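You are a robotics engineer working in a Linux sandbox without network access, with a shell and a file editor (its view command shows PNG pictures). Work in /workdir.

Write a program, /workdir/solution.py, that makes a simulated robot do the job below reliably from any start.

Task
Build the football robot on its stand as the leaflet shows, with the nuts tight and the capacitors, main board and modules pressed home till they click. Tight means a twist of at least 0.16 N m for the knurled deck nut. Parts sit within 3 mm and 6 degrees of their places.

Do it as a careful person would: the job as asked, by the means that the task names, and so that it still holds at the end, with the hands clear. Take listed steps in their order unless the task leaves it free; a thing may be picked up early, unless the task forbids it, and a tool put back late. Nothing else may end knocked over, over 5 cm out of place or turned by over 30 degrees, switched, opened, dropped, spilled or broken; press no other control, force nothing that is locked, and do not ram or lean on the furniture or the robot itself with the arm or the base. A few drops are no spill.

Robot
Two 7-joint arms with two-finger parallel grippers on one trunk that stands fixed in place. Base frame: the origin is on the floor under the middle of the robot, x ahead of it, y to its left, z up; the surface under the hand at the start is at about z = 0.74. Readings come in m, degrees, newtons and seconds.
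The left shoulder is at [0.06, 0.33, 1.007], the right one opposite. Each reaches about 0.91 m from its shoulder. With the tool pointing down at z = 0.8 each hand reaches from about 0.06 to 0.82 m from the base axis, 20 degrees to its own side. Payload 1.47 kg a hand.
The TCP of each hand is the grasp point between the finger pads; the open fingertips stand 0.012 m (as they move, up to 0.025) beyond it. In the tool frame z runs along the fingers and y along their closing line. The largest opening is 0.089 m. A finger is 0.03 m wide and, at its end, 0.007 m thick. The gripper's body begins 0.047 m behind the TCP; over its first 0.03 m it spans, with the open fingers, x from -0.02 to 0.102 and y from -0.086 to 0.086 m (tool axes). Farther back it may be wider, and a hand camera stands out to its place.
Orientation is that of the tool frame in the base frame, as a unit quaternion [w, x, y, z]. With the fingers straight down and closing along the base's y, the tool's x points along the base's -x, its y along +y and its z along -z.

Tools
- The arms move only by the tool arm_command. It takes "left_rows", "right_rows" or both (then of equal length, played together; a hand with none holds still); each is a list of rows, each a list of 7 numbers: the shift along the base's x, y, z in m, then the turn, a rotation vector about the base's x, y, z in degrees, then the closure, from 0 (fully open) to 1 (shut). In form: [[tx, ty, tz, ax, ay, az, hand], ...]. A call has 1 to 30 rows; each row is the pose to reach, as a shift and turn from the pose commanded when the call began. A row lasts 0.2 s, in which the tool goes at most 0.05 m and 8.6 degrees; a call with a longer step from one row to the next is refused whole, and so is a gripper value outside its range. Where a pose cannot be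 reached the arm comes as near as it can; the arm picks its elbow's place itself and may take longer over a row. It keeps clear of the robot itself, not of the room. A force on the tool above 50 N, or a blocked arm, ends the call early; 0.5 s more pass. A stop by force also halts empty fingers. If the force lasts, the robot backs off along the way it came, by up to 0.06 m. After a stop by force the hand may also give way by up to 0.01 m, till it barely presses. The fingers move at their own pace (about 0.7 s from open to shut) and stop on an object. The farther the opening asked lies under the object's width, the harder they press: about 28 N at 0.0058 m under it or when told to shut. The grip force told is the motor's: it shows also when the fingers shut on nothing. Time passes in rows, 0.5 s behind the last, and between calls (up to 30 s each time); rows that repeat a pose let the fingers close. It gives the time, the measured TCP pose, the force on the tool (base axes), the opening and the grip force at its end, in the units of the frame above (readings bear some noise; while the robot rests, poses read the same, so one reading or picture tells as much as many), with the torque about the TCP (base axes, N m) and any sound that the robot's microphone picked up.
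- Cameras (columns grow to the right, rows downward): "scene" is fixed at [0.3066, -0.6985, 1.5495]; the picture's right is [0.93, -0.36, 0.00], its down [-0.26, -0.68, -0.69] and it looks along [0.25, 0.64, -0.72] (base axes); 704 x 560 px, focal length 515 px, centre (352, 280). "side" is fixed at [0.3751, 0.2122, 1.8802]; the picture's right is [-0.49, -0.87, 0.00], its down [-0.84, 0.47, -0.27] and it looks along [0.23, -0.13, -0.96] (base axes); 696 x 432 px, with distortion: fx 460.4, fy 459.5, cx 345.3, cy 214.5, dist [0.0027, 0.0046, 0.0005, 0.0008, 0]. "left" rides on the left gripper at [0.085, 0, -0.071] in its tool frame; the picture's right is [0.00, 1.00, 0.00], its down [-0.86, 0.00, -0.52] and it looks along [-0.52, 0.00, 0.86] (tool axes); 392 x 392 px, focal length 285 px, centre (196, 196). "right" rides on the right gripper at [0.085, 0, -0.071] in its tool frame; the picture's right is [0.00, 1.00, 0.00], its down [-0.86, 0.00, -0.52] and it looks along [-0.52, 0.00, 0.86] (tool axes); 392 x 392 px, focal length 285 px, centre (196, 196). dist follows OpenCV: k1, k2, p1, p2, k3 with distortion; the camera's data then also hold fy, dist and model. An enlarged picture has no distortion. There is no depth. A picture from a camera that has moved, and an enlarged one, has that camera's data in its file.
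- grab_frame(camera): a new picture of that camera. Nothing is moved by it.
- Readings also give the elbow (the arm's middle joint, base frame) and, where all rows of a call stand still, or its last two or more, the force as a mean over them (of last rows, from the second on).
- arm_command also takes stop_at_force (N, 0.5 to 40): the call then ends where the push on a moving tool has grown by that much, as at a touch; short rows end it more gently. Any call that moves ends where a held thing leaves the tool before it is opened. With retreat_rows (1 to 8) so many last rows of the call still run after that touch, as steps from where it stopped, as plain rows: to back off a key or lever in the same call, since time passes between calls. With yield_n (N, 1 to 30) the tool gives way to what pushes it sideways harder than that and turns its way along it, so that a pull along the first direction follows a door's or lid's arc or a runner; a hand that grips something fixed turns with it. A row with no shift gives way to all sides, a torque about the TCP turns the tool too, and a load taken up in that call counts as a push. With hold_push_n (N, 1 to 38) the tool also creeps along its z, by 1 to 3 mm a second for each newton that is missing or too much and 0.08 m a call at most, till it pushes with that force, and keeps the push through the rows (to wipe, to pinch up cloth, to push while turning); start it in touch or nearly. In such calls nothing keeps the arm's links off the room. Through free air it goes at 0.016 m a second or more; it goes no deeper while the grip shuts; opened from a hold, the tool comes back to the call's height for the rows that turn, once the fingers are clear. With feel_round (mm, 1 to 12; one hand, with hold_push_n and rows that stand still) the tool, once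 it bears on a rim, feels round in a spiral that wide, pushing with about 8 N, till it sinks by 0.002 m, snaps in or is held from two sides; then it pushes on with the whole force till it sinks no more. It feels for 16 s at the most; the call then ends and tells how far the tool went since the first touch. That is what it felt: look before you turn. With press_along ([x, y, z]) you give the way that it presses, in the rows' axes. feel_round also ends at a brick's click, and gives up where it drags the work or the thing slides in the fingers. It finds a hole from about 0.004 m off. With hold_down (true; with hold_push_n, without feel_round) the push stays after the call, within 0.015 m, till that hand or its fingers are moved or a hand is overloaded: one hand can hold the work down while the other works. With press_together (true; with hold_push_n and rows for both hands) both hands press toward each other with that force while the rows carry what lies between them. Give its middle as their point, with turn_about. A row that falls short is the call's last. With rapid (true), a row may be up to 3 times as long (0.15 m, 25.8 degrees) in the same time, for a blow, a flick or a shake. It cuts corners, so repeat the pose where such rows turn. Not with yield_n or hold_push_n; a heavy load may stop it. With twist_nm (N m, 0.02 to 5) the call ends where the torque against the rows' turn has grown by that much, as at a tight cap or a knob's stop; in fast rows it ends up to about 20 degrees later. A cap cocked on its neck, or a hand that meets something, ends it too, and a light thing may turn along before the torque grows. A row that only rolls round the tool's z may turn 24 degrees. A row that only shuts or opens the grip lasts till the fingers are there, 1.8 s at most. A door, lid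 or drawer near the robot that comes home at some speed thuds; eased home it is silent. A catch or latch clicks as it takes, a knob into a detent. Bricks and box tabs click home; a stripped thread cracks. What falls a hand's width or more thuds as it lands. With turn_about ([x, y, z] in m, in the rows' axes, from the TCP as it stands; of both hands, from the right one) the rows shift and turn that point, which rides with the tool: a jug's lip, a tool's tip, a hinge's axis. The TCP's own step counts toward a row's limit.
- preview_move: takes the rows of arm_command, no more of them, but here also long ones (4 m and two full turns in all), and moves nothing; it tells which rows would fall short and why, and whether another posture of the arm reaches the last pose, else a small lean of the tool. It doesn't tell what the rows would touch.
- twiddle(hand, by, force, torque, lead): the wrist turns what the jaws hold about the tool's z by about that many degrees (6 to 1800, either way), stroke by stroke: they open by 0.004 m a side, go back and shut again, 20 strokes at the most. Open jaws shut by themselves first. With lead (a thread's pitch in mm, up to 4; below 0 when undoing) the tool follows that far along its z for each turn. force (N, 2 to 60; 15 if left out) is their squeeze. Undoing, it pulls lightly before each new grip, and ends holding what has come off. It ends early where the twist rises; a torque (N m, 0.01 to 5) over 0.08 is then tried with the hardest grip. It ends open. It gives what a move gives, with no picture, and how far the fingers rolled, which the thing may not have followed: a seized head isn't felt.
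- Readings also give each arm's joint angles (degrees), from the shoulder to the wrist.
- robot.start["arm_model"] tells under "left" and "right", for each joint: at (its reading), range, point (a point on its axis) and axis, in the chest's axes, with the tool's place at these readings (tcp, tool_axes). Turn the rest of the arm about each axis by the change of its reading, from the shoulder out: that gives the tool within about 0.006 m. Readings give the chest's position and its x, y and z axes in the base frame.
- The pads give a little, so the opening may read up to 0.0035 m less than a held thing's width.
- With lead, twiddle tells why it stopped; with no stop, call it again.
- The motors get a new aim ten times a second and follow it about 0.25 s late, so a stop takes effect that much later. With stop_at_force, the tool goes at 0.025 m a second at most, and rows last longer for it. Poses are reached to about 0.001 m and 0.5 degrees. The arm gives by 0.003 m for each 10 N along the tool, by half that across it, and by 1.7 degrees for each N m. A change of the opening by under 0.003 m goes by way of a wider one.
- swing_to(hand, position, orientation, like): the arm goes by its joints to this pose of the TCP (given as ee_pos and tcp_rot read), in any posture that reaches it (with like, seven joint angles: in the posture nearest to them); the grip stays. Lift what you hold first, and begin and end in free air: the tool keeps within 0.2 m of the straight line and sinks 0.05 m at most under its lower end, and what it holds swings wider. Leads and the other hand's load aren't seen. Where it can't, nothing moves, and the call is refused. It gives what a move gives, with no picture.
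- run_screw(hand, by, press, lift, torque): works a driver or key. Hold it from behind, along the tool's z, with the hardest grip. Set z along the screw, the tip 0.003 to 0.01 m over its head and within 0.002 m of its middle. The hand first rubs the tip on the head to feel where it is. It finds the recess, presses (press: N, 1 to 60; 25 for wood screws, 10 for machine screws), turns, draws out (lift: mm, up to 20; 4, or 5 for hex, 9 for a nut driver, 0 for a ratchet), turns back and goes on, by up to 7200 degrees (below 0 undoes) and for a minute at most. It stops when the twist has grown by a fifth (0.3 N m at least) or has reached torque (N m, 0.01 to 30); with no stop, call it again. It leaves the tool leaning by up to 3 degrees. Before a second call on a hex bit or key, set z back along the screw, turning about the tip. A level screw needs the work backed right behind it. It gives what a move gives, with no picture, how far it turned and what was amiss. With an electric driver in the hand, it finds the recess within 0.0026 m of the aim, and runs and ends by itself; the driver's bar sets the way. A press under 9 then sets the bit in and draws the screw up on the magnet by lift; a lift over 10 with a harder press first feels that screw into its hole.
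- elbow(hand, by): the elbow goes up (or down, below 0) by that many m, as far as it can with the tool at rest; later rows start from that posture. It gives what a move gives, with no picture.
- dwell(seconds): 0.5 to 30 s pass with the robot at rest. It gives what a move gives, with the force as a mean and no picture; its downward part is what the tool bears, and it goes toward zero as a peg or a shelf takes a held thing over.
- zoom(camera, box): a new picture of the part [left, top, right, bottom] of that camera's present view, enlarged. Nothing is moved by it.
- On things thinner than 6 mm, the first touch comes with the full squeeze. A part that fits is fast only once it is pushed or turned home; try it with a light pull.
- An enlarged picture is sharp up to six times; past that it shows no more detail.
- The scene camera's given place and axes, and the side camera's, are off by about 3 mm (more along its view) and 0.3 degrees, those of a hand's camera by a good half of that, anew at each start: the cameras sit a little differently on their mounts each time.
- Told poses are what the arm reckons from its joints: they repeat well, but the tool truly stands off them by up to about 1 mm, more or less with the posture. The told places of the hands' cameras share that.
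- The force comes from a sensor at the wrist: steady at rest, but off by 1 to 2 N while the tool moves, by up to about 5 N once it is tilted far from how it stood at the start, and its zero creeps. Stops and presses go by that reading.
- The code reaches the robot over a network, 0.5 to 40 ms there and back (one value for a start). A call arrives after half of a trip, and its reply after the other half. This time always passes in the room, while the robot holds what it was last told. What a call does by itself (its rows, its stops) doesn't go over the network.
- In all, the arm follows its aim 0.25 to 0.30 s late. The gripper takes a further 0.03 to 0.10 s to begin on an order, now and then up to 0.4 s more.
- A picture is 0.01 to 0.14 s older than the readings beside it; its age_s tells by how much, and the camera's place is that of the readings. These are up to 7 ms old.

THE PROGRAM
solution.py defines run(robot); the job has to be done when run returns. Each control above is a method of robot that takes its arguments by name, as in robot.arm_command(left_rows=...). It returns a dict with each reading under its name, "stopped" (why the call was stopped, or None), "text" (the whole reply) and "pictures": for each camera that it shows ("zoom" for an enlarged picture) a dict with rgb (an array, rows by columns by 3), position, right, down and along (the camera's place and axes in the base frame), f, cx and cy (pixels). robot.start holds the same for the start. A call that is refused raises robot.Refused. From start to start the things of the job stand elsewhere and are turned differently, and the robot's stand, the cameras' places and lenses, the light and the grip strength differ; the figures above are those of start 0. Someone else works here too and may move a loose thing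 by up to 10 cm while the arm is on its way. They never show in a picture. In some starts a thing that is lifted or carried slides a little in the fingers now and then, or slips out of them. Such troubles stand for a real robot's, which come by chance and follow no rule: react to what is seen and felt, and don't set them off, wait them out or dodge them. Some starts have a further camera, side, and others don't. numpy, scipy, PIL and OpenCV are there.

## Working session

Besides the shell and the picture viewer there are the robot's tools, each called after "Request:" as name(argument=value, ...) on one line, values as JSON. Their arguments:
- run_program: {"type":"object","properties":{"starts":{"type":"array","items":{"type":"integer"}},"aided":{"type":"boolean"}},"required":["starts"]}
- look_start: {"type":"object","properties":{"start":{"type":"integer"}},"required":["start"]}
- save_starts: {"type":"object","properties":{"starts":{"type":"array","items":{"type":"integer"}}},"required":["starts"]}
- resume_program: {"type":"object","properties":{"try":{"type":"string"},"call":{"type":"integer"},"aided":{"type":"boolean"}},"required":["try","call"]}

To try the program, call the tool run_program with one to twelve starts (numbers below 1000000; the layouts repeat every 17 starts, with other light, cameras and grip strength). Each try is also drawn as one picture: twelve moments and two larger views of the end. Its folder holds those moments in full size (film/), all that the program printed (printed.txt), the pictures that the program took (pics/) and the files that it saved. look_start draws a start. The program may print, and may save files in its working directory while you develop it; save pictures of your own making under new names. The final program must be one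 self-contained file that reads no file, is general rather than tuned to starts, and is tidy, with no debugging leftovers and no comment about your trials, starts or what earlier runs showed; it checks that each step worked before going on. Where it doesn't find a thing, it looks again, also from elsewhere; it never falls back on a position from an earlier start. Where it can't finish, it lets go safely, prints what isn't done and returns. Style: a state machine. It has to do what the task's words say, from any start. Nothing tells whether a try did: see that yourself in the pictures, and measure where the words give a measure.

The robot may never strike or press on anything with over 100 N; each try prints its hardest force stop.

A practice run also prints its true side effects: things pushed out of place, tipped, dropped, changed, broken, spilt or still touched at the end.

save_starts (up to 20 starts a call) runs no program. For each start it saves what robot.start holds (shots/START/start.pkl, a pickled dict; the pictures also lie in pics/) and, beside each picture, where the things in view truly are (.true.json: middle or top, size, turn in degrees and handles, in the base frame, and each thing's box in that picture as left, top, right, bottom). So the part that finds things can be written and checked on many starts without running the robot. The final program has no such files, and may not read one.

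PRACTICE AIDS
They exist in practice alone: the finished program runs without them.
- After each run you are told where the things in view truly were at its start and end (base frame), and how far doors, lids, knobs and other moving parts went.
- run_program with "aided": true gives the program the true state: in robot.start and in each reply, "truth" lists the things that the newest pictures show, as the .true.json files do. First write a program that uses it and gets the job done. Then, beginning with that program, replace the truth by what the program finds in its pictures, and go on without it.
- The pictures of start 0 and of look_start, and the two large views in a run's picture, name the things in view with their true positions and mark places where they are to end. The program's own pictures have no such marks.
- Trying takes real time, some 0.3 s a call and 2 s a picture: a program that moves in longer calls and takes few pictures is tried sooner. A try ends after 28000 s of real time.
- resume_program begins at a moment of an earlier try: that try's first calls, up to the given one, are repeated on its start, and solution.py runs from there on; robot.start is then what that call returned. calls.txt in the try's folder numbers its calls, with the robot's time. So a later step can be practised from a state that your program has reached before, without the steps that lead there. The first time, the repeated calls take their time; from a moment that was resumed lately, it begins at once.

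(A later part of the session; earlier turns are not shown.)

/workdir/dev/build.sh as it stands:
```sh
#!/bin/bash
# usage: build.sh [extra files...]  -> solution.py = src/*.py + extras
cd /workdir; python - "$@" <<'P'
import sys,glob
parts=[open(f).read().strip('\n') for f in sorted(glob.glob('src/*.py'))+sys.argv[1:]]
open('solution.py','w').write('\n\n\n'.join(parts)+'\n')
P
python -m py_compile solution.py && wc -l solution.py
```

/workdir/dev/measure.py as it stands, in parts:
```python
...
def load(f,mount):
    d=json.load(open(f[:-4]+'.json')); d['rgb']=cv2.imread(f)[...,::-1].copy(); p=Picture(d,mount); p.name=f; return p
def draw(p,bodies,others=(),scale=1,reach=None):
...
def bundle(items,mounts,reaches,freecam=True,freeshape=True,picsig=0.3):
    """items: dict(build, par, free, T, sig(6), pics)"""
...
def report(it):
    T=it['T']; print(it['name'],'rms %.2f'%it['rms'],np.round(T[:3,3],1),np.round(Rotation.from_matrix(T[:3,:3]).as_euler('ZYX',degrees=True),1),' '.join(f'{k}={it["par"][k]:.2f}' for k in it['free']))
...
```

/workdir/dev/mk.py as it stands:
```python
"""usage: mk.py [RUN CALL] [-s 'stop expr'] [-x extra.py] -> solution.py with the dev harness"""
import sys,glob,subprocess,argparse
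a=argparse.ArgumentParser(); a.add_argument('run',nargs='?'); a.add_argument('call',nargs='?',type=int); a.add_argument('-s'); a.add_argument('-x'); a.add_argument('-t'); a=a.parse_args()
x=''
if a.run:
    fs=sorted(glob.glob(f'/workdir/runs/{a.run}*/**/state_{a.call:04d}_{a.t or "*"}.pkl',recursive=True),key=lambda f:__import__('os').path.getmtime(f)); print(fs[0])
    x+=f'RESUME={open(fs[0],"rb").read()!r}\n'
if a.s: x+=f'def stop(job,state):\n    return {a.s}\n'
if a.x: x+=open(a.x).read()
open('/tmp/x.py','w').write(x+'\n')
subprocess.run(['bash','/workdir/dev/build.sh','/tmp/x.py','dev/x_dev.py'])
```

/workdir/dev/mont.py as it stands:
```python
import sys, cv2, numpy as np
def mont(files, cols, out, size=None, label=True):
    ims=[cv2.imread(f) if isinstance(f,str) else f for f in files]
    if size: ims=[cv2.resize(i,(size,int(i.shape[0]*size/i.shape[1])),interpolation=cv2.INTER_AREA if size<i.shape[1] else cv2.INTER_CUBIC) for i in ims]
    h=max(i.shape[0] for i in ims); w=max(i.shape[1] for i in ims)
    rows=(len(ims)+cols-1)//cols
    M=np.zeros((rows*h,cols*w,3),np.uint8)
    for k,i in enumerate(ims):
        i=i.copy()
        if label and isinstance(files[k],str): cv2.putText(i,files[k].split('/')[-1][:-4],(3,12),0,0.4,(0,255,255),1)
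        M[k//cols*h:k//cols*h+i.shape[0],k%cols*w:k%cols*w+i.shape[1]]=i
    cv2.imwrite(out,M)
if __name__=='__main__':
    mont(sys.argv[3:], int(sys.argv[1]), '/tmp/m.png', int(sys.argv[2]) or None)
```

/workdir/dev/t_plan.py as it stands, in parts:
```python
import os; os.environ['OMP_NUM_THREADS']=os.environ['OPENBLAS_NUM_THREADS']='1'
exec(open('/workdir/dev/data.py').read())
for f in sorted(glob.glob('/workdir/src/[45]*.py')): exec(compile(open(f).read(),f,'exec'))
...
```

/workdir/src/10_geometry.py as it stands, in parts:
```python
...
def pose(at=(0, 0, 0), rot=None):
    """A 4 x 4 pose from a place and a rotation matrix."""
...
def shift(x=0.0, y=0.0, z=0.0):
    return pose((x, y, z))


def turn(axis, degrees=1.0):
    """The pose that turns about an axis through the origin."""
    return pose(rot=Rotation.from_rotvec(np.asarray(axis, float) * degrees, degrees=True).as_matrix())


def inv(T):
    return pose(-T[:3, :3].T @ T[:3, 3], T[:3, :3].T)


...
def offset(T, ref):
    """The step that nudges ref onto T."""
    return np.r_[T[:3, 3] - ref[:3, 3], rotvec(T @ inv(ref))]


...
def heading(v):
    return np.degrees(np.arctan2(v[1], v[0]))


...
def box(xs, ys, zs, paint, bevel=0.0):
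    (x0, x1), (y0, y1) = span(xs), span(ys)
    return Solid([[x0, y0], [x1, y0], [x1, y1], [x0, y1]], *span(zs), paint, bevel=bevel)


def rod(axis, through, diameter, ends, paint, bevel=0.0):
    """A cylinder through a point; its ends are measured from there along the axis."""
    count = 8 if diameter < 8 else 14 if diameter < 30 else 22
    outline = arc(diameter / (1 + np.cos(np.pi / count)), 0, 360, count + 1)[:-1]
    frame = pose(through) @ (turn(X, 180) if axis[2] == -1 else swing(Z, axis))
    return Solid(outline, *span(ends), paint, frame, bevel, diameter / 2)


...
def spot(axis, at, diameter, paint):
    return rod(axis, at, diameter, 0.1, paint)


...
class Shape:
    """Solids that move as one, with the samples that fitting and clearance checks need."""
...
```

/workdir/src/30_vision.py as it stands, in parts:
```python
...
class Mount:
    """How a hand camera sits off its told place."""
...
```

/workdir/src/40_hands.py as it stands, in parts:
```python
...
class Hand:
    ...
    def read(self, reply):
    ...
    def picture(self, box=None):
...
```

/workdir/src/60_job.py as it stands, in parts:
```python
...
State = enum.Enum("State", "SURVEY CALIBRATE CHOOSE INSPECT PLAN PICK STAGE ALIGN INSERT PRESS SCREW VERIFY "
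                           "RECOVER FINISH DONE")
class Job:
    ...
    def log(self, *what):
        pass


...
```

Request:
resume_program(try="011_start0", call=323, aided=true)

```text
start 0: the program ran to its end; ended at 1138 s after 215 calls; force stops 0; side effects: st nut is still touched; picture: runs/013_start0/film.png
truly, at the start (base frame, m): drive unit middle [0.79, 0.404, 0.759], turned 60.0 degrees; drive unit middle [0.433, 0.415, 0.759], turned 88.0 degrees; drive unit middle [0.508, 0.041, 0.768], turned 179.0 degrees; drive unit middle [0.411, 0.253, 0.759], turned 127.0 degrees; kicker solenoid middle [0.459, -0.076, 0.754], turned -147.0 degrees; dribbler head middle [0.546, -0.32, 0.767], turned 32.0 degrees; spacer sleeve middle [0.759, -0.188, 0.778], turned -88.0 degrees; spacer sleeve middle [0.76, -0.242, 0.778], turned -88.0 degrees; spacer sleeve middle [0.762, -0.297, 0.778], turned -88.0 degrees; deck plate middle [0.654, 0.169, 0.747], turned -101.0 degrees; battery pack middle [0.671, -0.446, 0.795], turned -90.0 degrees; kicker capacitor middle [0.486, -0.452, 0.765], turned -101.0 degrees; kicker capacitor middle [0.648, -0.176, 0.765], turned -56.0 degrees; knurled deck nut middle [0.598, -0.424, 0.747], turned 134.0 degrees; knurled deck nut middle [0.593, -0.196, 0.747], turned 66.0 degrees; knurled deck nut middle [0.495, -0.148, 0.747], turned -116.0 degrees
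truly, at the end (base frame, m): drive unit middle [0.601, -0.109, 0.792], turned -121.0 degrees; drive unit middle [0.601, 0.005, 0.792], turned 121.0 degrees; drive unit middle [0.682, -0.097, 0.792], turned -44.0 degrees; drive unit middle [0.683, -0.005, 0.792], turned 44.0 degrees; kicker solenoid middle [0.607, -0.051, 0.782], turned -90.0 degrees; dribbler head middle [0.575, -0.052, 0.795], turned 90.0 degrees; spacer sleeve middle [0.66, -0.051, 0.797], turned -85.0 degrees; spacer sleeve middle [0.645, -0.128, 0.797], turned -86.0 degrees; deck plate middle [0.643, -0.05, 0.834], turned -90.0 degrees; battery pack middle [0.671, -0.446, 0.795], turned -90.0 degrees; kicker capacitor middle [0.637, -0.017, 0.793], turned -170.0 degrees; kicker capacitor middle [0.637, -0.085, 0.793], turned -112.0 degrees; knurled deck nut middle [0.598, -0.424, 0.747], turned 134.0 degrees; knurled deck nut middle [0.66, -0.051, 0.842], turned 134.0 degrees; knurled deck nut middle [0.495, -0.148, 0.747], turned -116.0 degrees; main board middle [0.695, 0.465, 0.755], turned 37.0 degrees
] False [] [ 181. -102. 1155.]
448 VERIFY sleeve t329
     449 seated 0.52 [-0.35 -0.36  0.06 -0.24  0.36  0.  ]
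449 CHOOSE sleeve t329
449 INSPECT sleeve t329
    [ 761. -297.  777.] merit 1.74 borne 0.67 [truth-est [ 1.3 -0.3  0.6] tilt 0/0 yaw -88.0/109]
457 PLAN sleeve t357
    right w12.9 p12 open 29 final True goal [644.  26. 768.]
457 PICK sleeve t357
     460 hover 0.59 [truth-est [ 0.5 -1.   0.6] tilt 0/0 yaw -88.0/109]
     466 grip 12.90 12.90 [-0.52  0.19  0.24]
     468 held 0.62 [-0.3  -0.1  -0.04 -0.15 -0.89 -0.  ] 12.90
468 ALIGN sleeve t380
     471 held 0.41 [-0.02  0.11 -0.   -0.01 -0.13 -0.  ] 12.90
     472 frame 0.30 [-0.25 -0.04  0.02 -0.   -0.03 -0.15]
472 INSERT sleeve t390
     476 over 77.21 [ 0.25  0.95 77.21  0.14  0.02  0.23]
     478 down -0.29 [ 0.55 -0.45 -0.29  0.14  0.02  0.23] [-0.9  0.3  0.4] True [] [ 186.  -90. 1131.]
480 VERIFY sleeve t424
     481 seated 0.51 [ 0.12 -0.48 -0.03 -0.33  0.38  0.  ]
481 CHOOSE deck t425
481 INSPECT deck t425
    [654. 169. 747.] merit 1.62 borne 0.68 [truth-est [0.4 0.3 0.2] tilt 0/0 yaw -101.0/-101]
489 PLAN deck t456
    left w13.9 p0 open 30 final True goal [634. -50. 826.]
489 PICK deck t456
     492 hover 0.63 [truth-est [0.6 0.1 0.3] tilt 0/0 yaw -101.0/-101]
     498 grip 14.00 13.90 [-1.13 -0.13 -0.75]
     500 held 0.63 [ 0.17 -0.06  0.11  0.2  -0.08  0.03] 14.00
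500 ALIGN deck t475
     503 held 0.68 [ 0.05 -0.    0.08  0.08  0.1   0.04] 14.00
     504 frame 0.54 [ 0.1  -0.   -0.01 -0.   -0.   -0.02]
504 INSERT deck t484
     506 over 18.89 [-0.02 -0.23 18.86 -0.08 -0.08 -0.05]
     507 down 0.31 [ 0.38  0.07  0.16  0.   -0.32  0.11] [-1.9  0.3  1.5] False [] [ 245.  165. 1172.]
509 VERIFY deck t499
     510 seated 0.73 [-0.29 -0.39  0.07 -0.1  -1.88 -0.  ]
510 CHOOSE nut t500
510 INSPECT nut t500
    [ 592. -195.  746.] merit 1.50 borne 0.51 [truth-est [ 0.9 -0.7  0.5] tilt 0/0 yaw 66.0/22]
518 PLAN nut t529
    right w22.6 p0 open 39 final True goal [659. -50. 828.]
518 PICK nut t530
     521 hover 0.41 [truth-est [ 0.4 -0.4  0.6] tilt 0/0 yaw 66.0/22]
     527 grip 22.70 22.60 [-0.94 -0.18  0.08]
     529 held 0.27 [-0.14 -0.28 -0.04 -0.03  0.17 -0.  ] 22.70
529 ALIGN nut t548
     532 held 0.26 [-0.02 -0.07 -0.01 -0.01  0.01 -0.  ] 22.70
     533 frame 0.29 [-0.25 -0.02 -0.01 -0.    0.   -0.02]
533 INSERT nut t558
     537 over 16.02 [-0.39  0.24 16.02  0.02  0.13  0.08]
     538 down 6.62 [ 0.11 -0.36  6.62  0.02  0.13  0.08] [-0.1  0.2  0.6] True [] [ 241. -124. 1123.]
```

```bash
cd /workdir && grep -v "CHOOSE\|VERIFY\|PLAN \|PICK \|ALIGN\|INSERT" runs/013_start0/printed.txt | head -46 | cut -c1-400;  python dev/mont.py 7 236 runs/013_start0/v_*.jpg
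```

```text
['stopped', 'text', '3.92 times; it has an f, cx and cy of its own', 'truth', 'pictures']
324 INSPECT capacitor t1
    [ 647. -176.  765.] merit 1.57 borne 0.60 [truth-est [ 1.  -0.4  0.3] tilt 0/0 yaw -56.0/-94]
    right w22 p0 open 38 final True goal [636. -84. 768.]
     336 hover 0.63 [truth-est [ 1.2 -0.6  0.3] tilt 0/0 yaw -56.0/-94]
     342 grip 21.60 22 [-0.34 -0.32  0.28]
     344 held 0.71 [ 0.3   0.2   0.09 -0.54  0.05  0.  ] 21.60
     347 held 0.49 [ 0.    0.07  0.01 -0.31 -0.04 -0.  ] 21.60
     348 frame 0.51 [-0.33 -0.13 -0.16 -0.02 -0.01 -0.02]
     352 over 12.30 [ 0.06  0.7  12.3   0.08  0.03 -0.27]
     353 down -0.10 [ 0.06 -0.   -0.1  -0.03  0.01 -0.05] [-0.4  0.   0.4] True ['heard: snap'] [ 212.  -88. 1091.]
353 PRESS capacitor t77
     353 pressed -0.10 [-0.4  0.   0.4] stopped in row 12 (right hand): the force on the tool changed by as much as was asked; the commanded pose now lies on the row's line, as far along as the tool got ['heard: snap']
     356 seated 0.60 [-0.44 -0.21  0.26 -0.1   0.41 -0.  ]
356 INSPECT capacitor t81
    [ 485. -452.  765.] merit 1.71 borne 0.73 [truth-est [ 0.6 -0.2  0. ] tilt 0/0 yaw -101.0/174]
    right w22 p0 open 38 final True goal [636. -16. 768.]
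     365 hover 0.68 [truth-est [ 0.7 -0.6  0.1] tilt 0/0 yaw -101.0/174]
     371 grip 22.10 22 [-0.19 -0.42  0.54]
     373 held 0.74 [ 0.28 -0.61  0.1   0.2  -0.04  0.  ] 22.10
     376 held 0.49 [ 0.05 -0.05  0.02  0.05  0.06  0.  ] 22.10
     377 frame 0.47 [-0.11 -0.44  0.05  0.02 -0.   -0.  ]
     381 over 12.10 [-0.14  0.01 12.1   0.01 -0.19  0.18]
     382 down -0.20 [-0.14  0.51 -0.2   0.01 -0.19  0.18] [0.1 0.  0.6] True ['heard: snap'] [ 217.  -93. 1096.]
382 PRESS capacitor t145
     382 pressed -0.20 [0.1 0.  0.6] stopped in row 12 (right hand): the force on the tool changed by as much as was asked; the commanded pose now lies on the row's line, as far along as the tool got ['heard: snap']
     385 seated 0.58 [-0.52 -0.01  0.25 -0.2   0.51  0.  ]
385 INSPECT sleeve t149
    [ 758. -187.  778.] merit 1.76 borne 0.69 [truth-est [ 1.3 -1.   0.4] tilt 0/1 yaw -88.0/64]
    right w12.9 p12 open 29 final True goal [659. -50. 768.]
     396 hover 0.58 [truth-est [ 0.4 -1.6  0.4] tilt 0/1 yaw -88.0/64]
     402 grip 12.30 12.90 [-0.38 -0.04  0.15]
     404 held 0.59 [-0.84 -0.47 -0.17  0.07 -1.34  0.  ] 12.30
     407 held 0.30 [-0.06 -0.03 -0.02 -0.02 -0.22 -0.  ] 12.30
     408 frame 0.43 [-0.3   0.06  0.05  0.04 -0.02  0.05]
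     412 over 77.55 [ 0.22 -0.12 77.54  0.21  0.01 -0.02]
     414 down -0.06 [ 0.52 -0.12 -0.06  0.18  0.12 -0.01] [-0.4 -0.3  1.1] True [] [ 189.  -92. 1131.]
     417 seated 0.43 [-0.02 -0.32  0.   -0.45  0.36  0.  ]
417 INSPECT sleeve t238
    [ 759. -242.  778.] merit 1.70 borne 0.64 [truth-est [ 0.6 -0.1  0.4] tilt 0/1 yaw -88.0/-18]
    right w12.9 p12 open 29 final True goal [ 644. -126.  768.]
     428 hover 0.61 [truth-est [ 0.1 -0.9  0.4] tilt 0/0 yaw -88.0/-18]
     434 grip 12.90 12.90 [-0.45 -0.08  0.02]
     436 held 0.61 [-0.06 -0.08  0.03 -0.17 -0.69 -0.  ] 12.90
     439 held 0.41 [ 0.01 -0.11 -0.01 -0.1  -0.11 -0.  ] 12.90
     440 frame 0.39 [-0.26 -0.34 -0.06 -0.   -0.    0.07]
```

View /tmp/m.png

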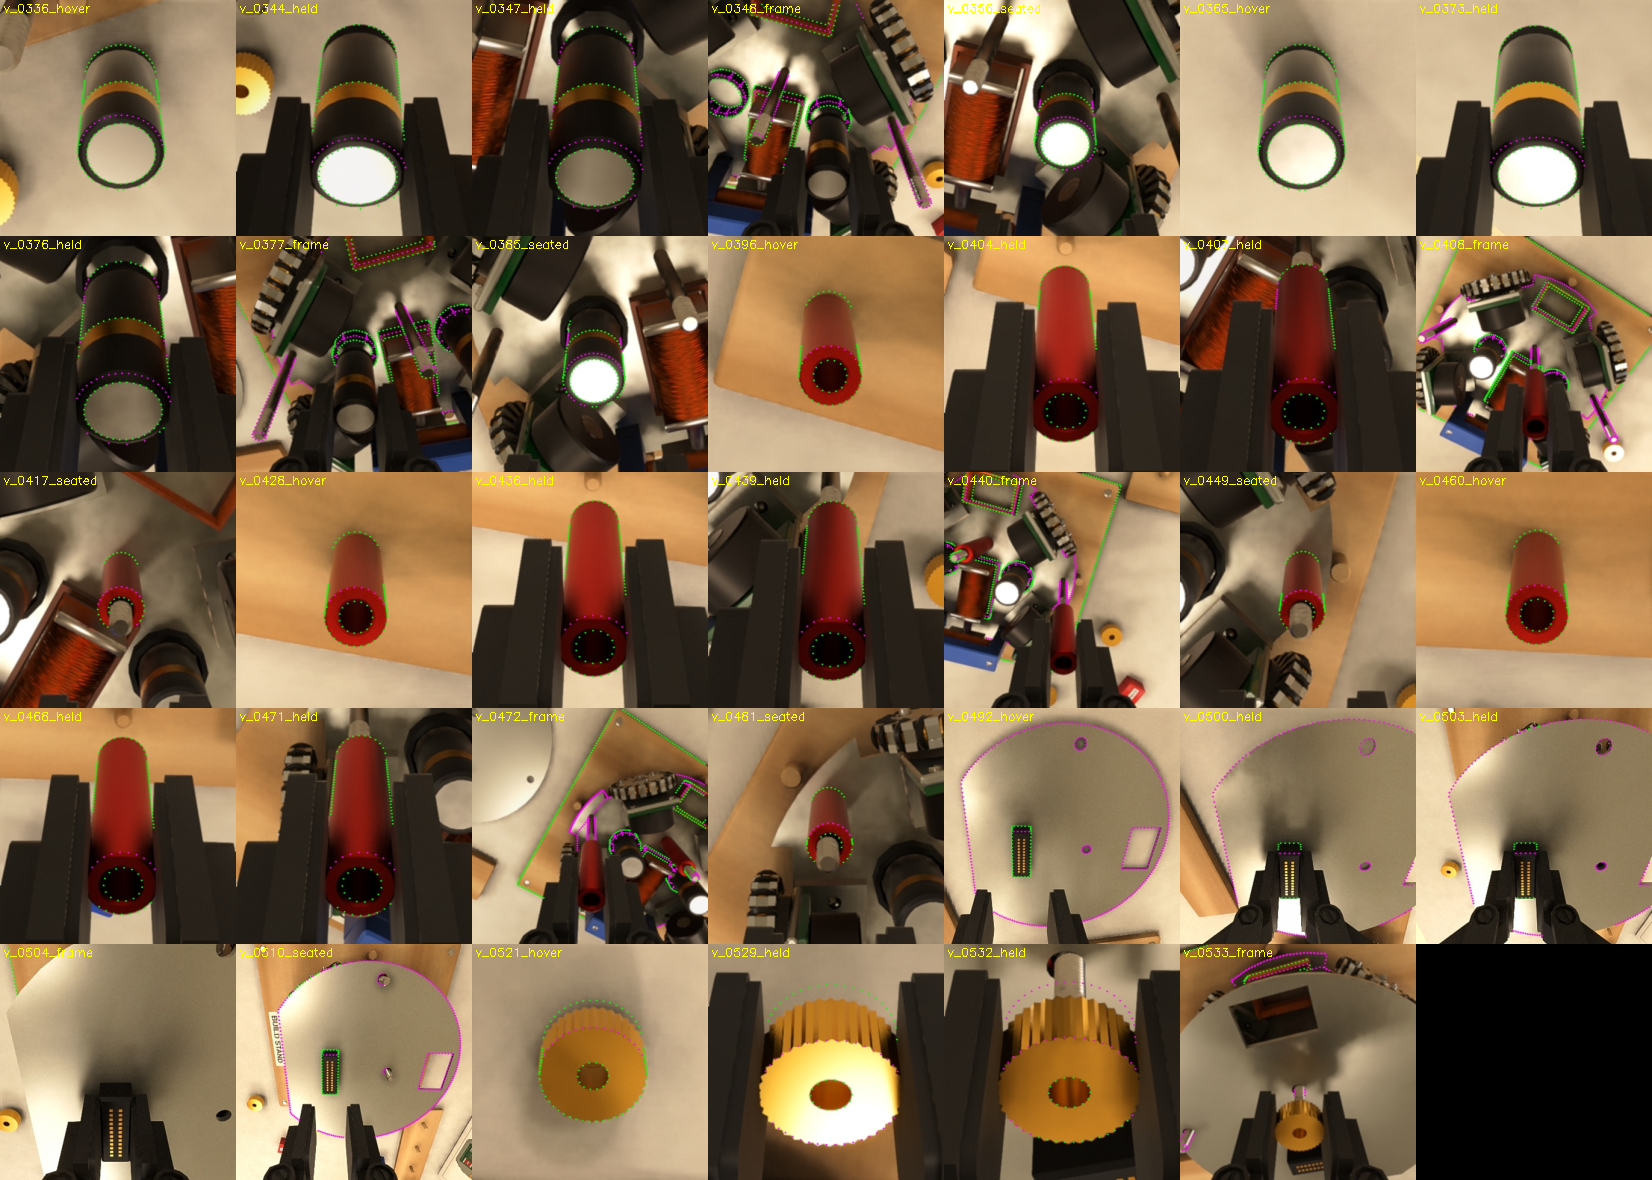

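```bash
cd /workdir; cat > /tmp/e1.py <<'E'
def before(job,state,spy):
    h=job.hand; home=job.way.goal@inv(job.held)
    for k in range(4):
        r=spy.twiddle(hand=h.name,by=1080,lead=1.0,torque=0.22,force=15); h.read(r); h.aim=h.pose
        job.log('twiddle',offset(h.pose,home),h.force,h.torque,h.opening,h.text,r['time'])
        h.picture((96,140,296,340))
        print([t for t in spy.truth if 'nut' in t['name'] and t['centre'][2]>.8])
        if h.stopped: break
    print([k for k in r if not k.startswith(('left_','right_'))])
    return State.DONE
E
python dev/mk.py 013 538 -x /tmp/e1.py; ls runs/013_start0/pics | grep png | tail -8
```

```text
1742 solution.py
/workdir/runs/013_start0/state_0538_SCREW.pkl
560_zoom.png
565_zoom.png
567_zoom.png
569_zoom.png
572_zoom.png
580_zoom.png
583_zoom.png
584_zoom.png
```

Request:
resume_program(try="013_start0", call=538, aided=true)

```text
start 0: the program ran to its end; ended at 1288 s after 6 calls; force stops 0; side effects: none; picture: runs/014_start0/film.png
truly, at the start (base frame, m): drive unit middle [0.79, 0.404, 0.759], turned 60.0 degrees; drive unit middle [0.433, 0.415, 0.759], turned 88.0 degrees; drive unit middle [0.508, 0.041, 0.768], turned 179.0 degrees; drive unit middle [0.411, 0.253, 0.759], turned 127.0 degrees; kicker solenoid middle [0.459, -0.076, 0.754], turned -147.0 degrees; dribbler head middle [0.546, -0.32, 0.767], turned 32.0 degrees; spacer sleeve middle [0.759, -0.188, 0.778], turned -88.0 degrees; spacer sleeve middle [0.76, -0.242, 0.778], turned -88.0 degrees; spacer sleeve middle [0.762, -0.297, 0.778], turned -88.0 degrees; deck plate middle [0.654, 0.169, 0.747], turned -101.0 degrees; battery pack middle [0.671, -0.446, 0.795], turned -90.0 degrees; kicker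 capacitor middle [0.486, -0.452, 0.765], turned -101.0 degrees; kicker capacitor middle [0.648, -0.176, 0.765], turned -56.0 degrees; knurled deck nut middle [0.598, -0.424, 0.747], turned 134.0 degrees; knurled deck nut middle [0.593, -0.196, 0.747], turned 66.0 degrees; knurled deck nut middle [0.495, -0.148, 0.747], turned -116.0 degrees
truly, at the end (base frame, m): drive unit middle [0.6, -0.107, 0.792], turned -122.0 degrees; drive unit middle [0.602, 0.007, 0.792], turned 120.0 degrees; drive unit middle [0.681, -0.096, 0.792], turned -45.0 degrees; drive unit middle [0.684, -0.005, 0.792], turned 43.0 degrees; kicker solenoid middle [0.607, -0.049, 0.782], turned -91.0 degrees; dribbler head middle [0.575, -0.05, 0.795], turned 88.0 degrees; spacer sleeve middle [0.66, -0.051, 0.797], turned -86.0 degrees; spacer sleeve middle [0.644, -0.127, 0.797], turned -87.0 degrees; spacer sleeve middle [0.647, 0.025, 0.797], turned -63.0 degrees; deck plate middle [0.643, -0.05, 0.833], turned -91.0 degrees; battery pack middle [0.671, -0.446, 0.795], turned -90.0 degrees; kicker capacitor middle [0.637, -0.016, 0.793], turned -171.0 degrees; kicker capacitor middle [0.636, -0.084, 0.793], turned -113.0 degrees; knurled deck nut middle [0.598, -0.424, 0.747], turned 134.0 degrees; knurled deck nut middle [0.66, -0.051, 0.836], turned 97.0 degrees; knurled deck nut middle [0.495, -0.148, 0.747], turned -116.0 degrees
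     539 twiddle [  -0.29    0.24    3.42   -0.36    0.5  -140.86] [-0.52  0.    0.27] [ 0.01 -0.1   0.02] 34.70 fingers rolled: 1040.0 strokes: 7 1198.30
[{'name': 'knurled deck nut', 'centre': [0.66, -0.051, 0.839], 'size': [0.023, 0.023, 0.014], 'yaw': 173.0, 'tilt': 0, 'foot_top_z': [0.832, 0.846]}]
     541 twiddle [  -0.89    0.64   -0.88    0.94    0.32 -131.63] [-0.61 -0.18  0.46] [ 0.02 -0.09  0.03] 34.70 fingers rolled: 1070.0 strokes: 7 1266.60
[{'name': 'knurled deck nut', 'centre': [0.66, -0.05, 0.836], 'size': [0.023, 0.023, 0.014], 'yaw': -176.0, 'tilt': 0, 'foot_top_z': [0.829, 0.843]}]
     543 twiddle [ -0.89   1.54  -1.08   0.25  -0.02 -53.06] [-0.68 -0.14  0.59] [ 0.03 -0.08  0.03] 34.40 fingers rolled: 85.0 strokes: 3 stopped: the twist at the wrist rose to the torque asked for 1288.40
[{'name': 'knurled deck nut', 'centre': [0.66, -0.051, 0.836], 'size': [0.023, 0.023, 0.014], 'yaw': 97.0, 'tilt': 0, 'foot_top_z': [0.829, 0.843]}]
['stopped', 'text', 'time', 'chest position', 'chest axes', 'fingers rolled', 'strokes', 'truth', 'pictures']
```

```bash
cd /workdir; python dev/mont.py 4 400 runs/013_start0/pics/{565,567,569,580}_zoom.png runs/014_start0/pics/*zoom.png; ls runs/014_start0/pics; ls runs/005_start13/pics | grep png | tr '\n' ' '
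```

```text
594_zoom.json
594_zoom.png
597_zoom.json
597_zoom.png
599_zoom.json
599_zoom.png
000_left.png 000_right.png 000_scene.png 000_side.png 004_zoom.png 006_zoom.png 009_zoom.png 011_zoom.png 015_zoom.png 018_zoom.png 020_zoom.png 023_zoom.png 025_zoom.png 029_zoom.png 031_zoom.png 034_zoom.png 036_zoom.png 039_zoom.png 041_zoom.png 043_zoom.png 047_zoom.png 050_zoom.png 052_zoom.png 056_zoom.png 058_zoom.png 061_zoom.png 063_zoom.png 065_zoom.png 067_zoom.png 070_right.png 072_right.png 073_zoom.png 074_zoom.png 075_zoom.png 076_zoom.png 077_zoom.png 078_zoom.png 079_zoom.png 080_zoom.png 081_zoom.png 082_zoom.png 083_zoom.png 084_zoom.png 
```

View /tmp/m.png

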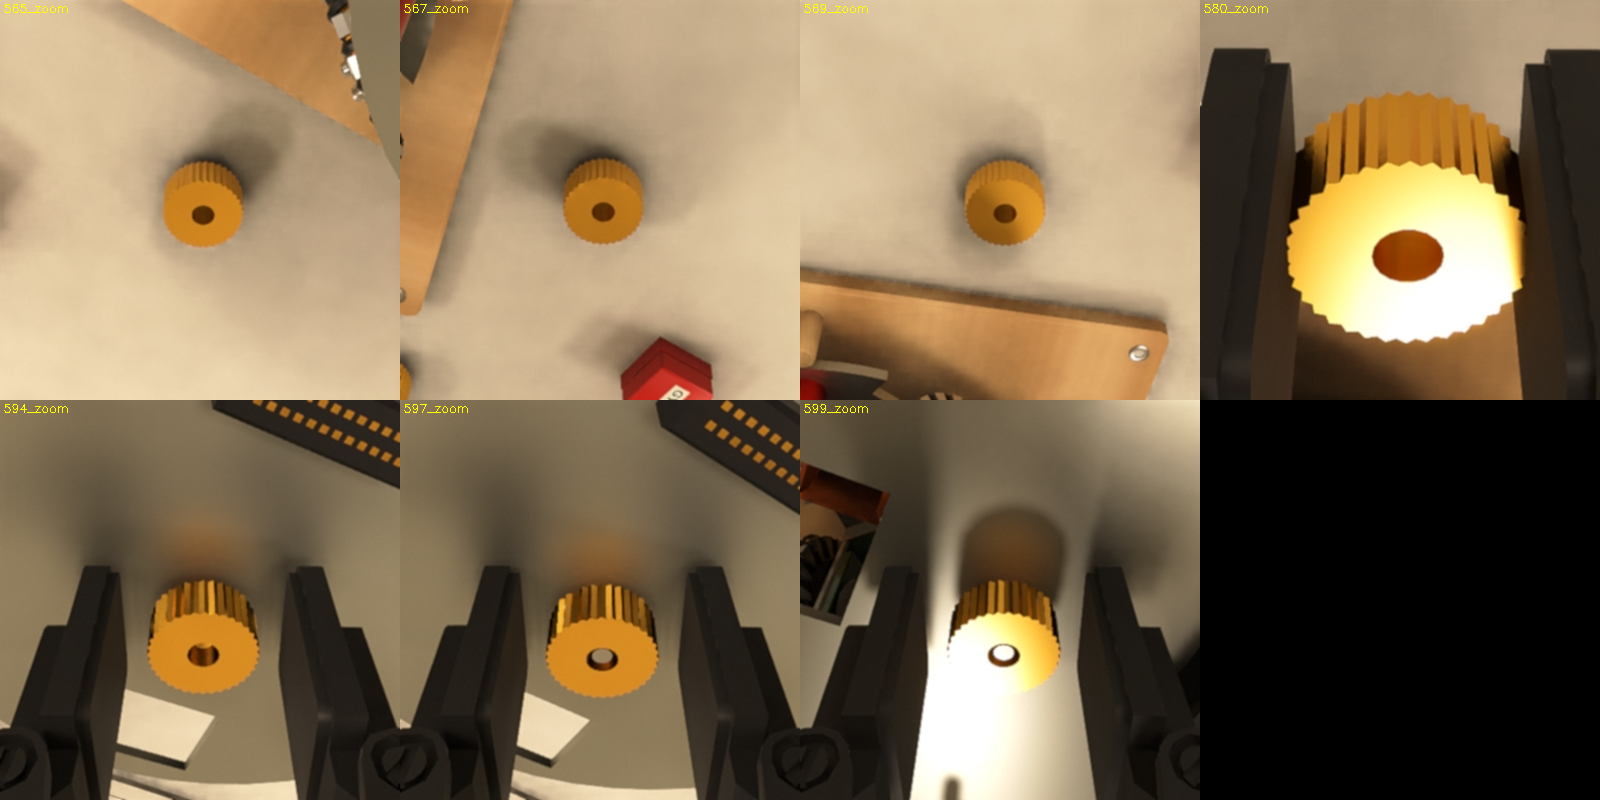

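```bash
cd /workdir && sed -n 40,80p dev/measure.py; cat dev/fit3.py; grep -n "zoom" runs/010_start0/calls.txt | awk '{printf $1" "}'; ls runs/010_start0/pics | grep png | tr '\n' ' '
```

```text
            pr=1/np.array(it['sig'],float)**2; H[range(c0,c0+6),range(c0,c0+6)]+=pr; g[c0:c0+6]-=pr*offset(T,it['T0'])
            for k,a in enumerate(alt):
                nm=it['free'][k]; H[c0+6+k,c0+6+k]+=2; g[c0+6+k]-=.1*(it['par'][nm]-it['par0'][nm])
        for m,M in enumerate(mounts):
            pr=1/np.array([1.5]*3+[.17]*3)**2*(20 if freecam else 1e8); H[range(6*m,6*m+6),range(6*m,6*m+6)]+=pr
            if freecam: g[6*m:6*m+6]-=pr*offset(M.error,np.eye(4))
        for k,p in enumerate(pics):
            c=6*len(mounts)+3*k; pr=20/picsig**2; H[range(c,c+3),range(c,c+3)]+=pr; g[c:c+3]-=pr*(p.told[:3,3]-p.told0[:3,3])
        d=np.linalg.solve(H,g)
        for m,M in enumerate(mounts): M.error=M.error@nudge(np.eye(4),d[6*m:6*m+6])
        for k,p in enumerate(pics): c=6*len(mounts)+3*k; p.told[:3,3]+=d[c:c+3]
        for it,c0 in zip(items,cols):
            it['T']=nudge(it['T'],d[c0:c0+6])
            if freeshape:
                for k,nm in enumerate(it['free']): it['par'][nm]+=d[c0+6+k]
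def report(it):
    T=it['T']; print(it['name'],'rms %.2f'%it['rms'],np.round(T[:3,3],1),np.round(Rotation.from_matrix(T[:3,:3]).as_euler('ZYX',degrees=True),1),' '.join(f'{k}={it["par"][k]:.2f}' for k in it['free']))
def tri(obs):
    A=np.zeros((3,3));b=np.zeros(3)
    for p,u,v in obs:
        d=p.rays([u,v]);M=np.eye(3)-np.outer(d,d);A+=M;b+=M@p.pose[:3,3]
    return np.linalg.solve(A,b)
def onz(p,u,v,z):
    d=p.rays([u,v]); e=p.pose[:3,3]; return e+d*(z-e[2])/d[2]
def rect(p,T,xs,ys,res,grid=True):
    gx=np.arange(xs[0],xs[1],res); gy=np.arange(ys[1],ys[0],-res)
    P=np.stack([*np.meshgrid(gx,gy),np.zeros((len(gy),len(gx)))],-1)
    im=cv2.remap(p.rgb,p.project(apply(T,P))[0].astype(np.float32),None,cv2.INTER_CUBIC)[...,::-1].copy()
    if grid:
        for x in range(int(np.ceil(xs[0]/10))*10,xs[1],10):
            for y in range(int(np.ceil(ys[0]/10))*10,ys[1],10):
                cv2.drawMarker(im,(int(round((x-xs[0])/res)),int(round((ys[1]-y)/res))),(0,255,0),0,5)
            cv2.putText(im,str(x),(int((x-xs[0])/res)-8,10),0,.33,(0,255,255))
        for y in range(int(np.ceil(ys[0]/10))*10,ys[1],10): cv2.putText(im,str(y),(0,int((ys[1]-y)/res)+3),0,.33,(0,255,255))
    return im
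__name__='x'
exec(open('/workdir/dev/fit1.py').read())
c=lambda T,p: T@shift(*(-np.array(p,float)))
kw=dict(f0=-11,f1=14.5,pw=38,g0=9.3,gw=36.3,m1=9,mz=36,wz=21.3,rd=10.5,rt=2.5,wd=53.5,wb=.5,p0=12,cd=37.5)
items=[item('drive2',drive,c(shift(379.5,245,759)@turn(Z,-89)@turn(Y,-95),(9,0,24.5)),L(19,21,24,26),(9,9,3,5,5,5),fixed=('hx',),**kw),
 item('solenoid',solenoid,at(405.3,125.2,740,25.2),L(28,31,33,36),l=50,t=2.5,h=28,k0=-41.5,k1=-44.3,kz1=20,w=26,bt=2.5),
]
bundle(items,[ML],[3,2,1.5,1],freeshape=False,freecam=False)
bundle(items,[ML],[1.5,1,1,.8,.8],freecam=False)
for it in items: report(it)
print(items[0]['T'].round(3))
ims=[]
for it,ks in zip(items,[(0,1,2,3),(0,)]):
    for k in ks: ims.append(draw(it['pics'][k],[(Shape(it['build'](**it['par']),2),it['T'])]))
mont(ims[:20],5,'/tmp/m1.png')
4:4 5:5 7:7 8:8 10:10 11:11 13:13 14:14 16:16 17:17 23:23 24:24 26:26 27:27 29:29 30:30 32:32 33:33 35:35 36:36 38:38 40:40 43:43 45:45 48:48 51:51 53:53 56:56 58:58 61:61 65:65 67:67 69:69 72:72 80:80 83:83 84:84 93:93 95:95 97:97 99:99 102:102 110:110 113:113 114:114 122:122 125:125 127:127 129:129 134:134 142:142 146:146 147:147 153:153 000_left.png 000_right.png 000_scene.png 000_side.png 005_zoom.png 006_zoom.png 009_zoom.png 010_zoom.png 012_zoom.png 013_zoom.png 015_zoom.png 016_zoom.png 019_zoom.png 020_zoom.png 022_left.png 027_zoom.png 028_zoom.png 031_zoom.png 032_zoom.png 034_zoom.png 035_zoom.png 037_zoom.png 038_zoom.png 041_zoom.png 042_zoom.png 045_zoom.png 047_zoom.png 051_zoom.png 054_zoom.png 058_zoom.png 063_zoom.png 065_zoom.png 069_zoom.png 071_zoom.png 075_zoom.png 080_zoom.png 083_zoom.png 085_zoom.png 089_zoom.png 098_zoom.png 101_zoom.png 102_zoom.png 113_zoom.png 115_zoom.png 118_zoom.png 120_zoom.png 123_zoom.png 132_zoom.png 135_zoom.png 136_zoom.png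 145_zoom.png 149_zoom.png 151_zoom.png 153_zoom.png 159_zoom.png 168_zoom.png 172_zoom.png 173_zoom.png 180_zoom.png 
```

```bash
cd /workdir && cat > /tmp/t.py <<'E'
exec(open('/workdir/dev/data.py').read())
d=pickle.load(open('/workdir/runs/013_start0/state_0518_PICK.pkl','rb')); M=Mount(); M.error=d['mounts'][1]
def nut(d,h,k,hole): return [rod(Z,(0,0,0),d,(k,h),'yellow'),rod(Z,(0,0,0),12,(0,k),'yellow'),spot(Z,(0,0,h),hole,'black')]
def sol(w,l,t,h,bt,cz,cd,pd,k0,k1,kw,kz0,kz1,bv):
    return [box(w, l, (0, bt), "metal", 0.4), box(w, (-l/2, t-l/2), (0, h), "metal", bv),
                  box(w, (l/2-t, l/2), (0, h), "metal", bv), rod(Y, (0, 0, cz), cd, l-2*t, "orange"),
                  rod(Y, (0, 0, cz), pd, (k0, -l/2), "metal"), box(kw, (k1, k0), (kz0, kz1), "metal", bv)]
def cap(d,h,bv,td,b0,b1,f): return [rod(Z, (0, 0, 0), d, (0, h), "black", bv), spot(Z, (0, 0, h), td, "metal"),rod(Z, (0, 0, 0), d+.2, (b0, b1), "yellow")]
L=lambda run,*ns:[load(f'/workdir/runs/{run}/pics/{n:03d}_zoom.png',M) for n in ns]
def item(name,build,T,pics,**par): return dict(name=name,build=build,T=T,pics=pics,par=par,free=list(par),sig=(2,2,.05,.1,.1,2))
dd=pickle.load(open('/workdir/runs/010_start0/state_0069_PICK.pkl','rb'))
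Ts=dd['things'][dd['thing']][1]; Ts=pose([*Ts[:2,3],739.2])@turn(Z,heading(Ts[:3,0]))
Tn=shift(*d['things'][d['thing']][1][:2,3],738.8)@shift(-.4,1.2)
items=[item('nut',nut,shift(-.4,1.2,0)@shift(*d['things'][d['thing']][1][:2,3],738.8),L('013_start0',565,567,569,572),d=22.6,h=14,k=4,hole=6.5),
 item('sol',sol,Ts,L('010_start0',80,83,85,89),w=26,l=50,t=2.5,h=28,bt=2,cz=15,cd=24.7,pd=8,k0=-42,k1=-44.6,kw=34,kz0=7.7,kz1=20.2,bv=.5)]
items[0]['T']=shift(*(d['things'][d['thing']][1][:2,3]+[.4,-1.2]),738.8)
bundle(items,[M],[2,1.5,1],freeshape=False,freecam=False)
bundle(items,[M],[1.5,1,1,.8,.8,.6],freecam=False)
for it in items: report(it)
ims=[draw(p,[(Shape(it['build'](**it['par']),1.5),it['T'])]) for it in items for p in it['pics']]
mont(ims,4,'/tmp/m.png',420)
E
python /tmp/t.py; python - <<'E'
import pickle
s=pickle.load(open('/workdir/shots/0/start.pkl','rb'))
import json,glob
for t in json.load(open(glob.glob('/workdir/shots/0/**/*scene*.true.json',recursive=True)[0])) if isinstance(json.load(open(glob.glob('/workdir/shots/0/**/*scene*.true.json',recursive=True)[0])),list) else []: print(t['name'],t.get('size'),t.get('foot_top_z'))
E
```

```text
nut rms 0.11 [ 592.4 -196.8  738.8] [ 0.  0. -0.] d=22.41 h=13.87 k=4.52 hole=6.33
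sol rms 0.11 [462.9 -85.1 739.2] [-146.6   -0.    -0. ] w=26.07 l=49.76 t=2.61 h=28.01 bt=2.11 cz=15.35 cd=25.00 pd=8.16 k0=-41.70 k1=-44.99 kw=33.83 kz0=7.89 kz1=20.34 bv=1.19
```

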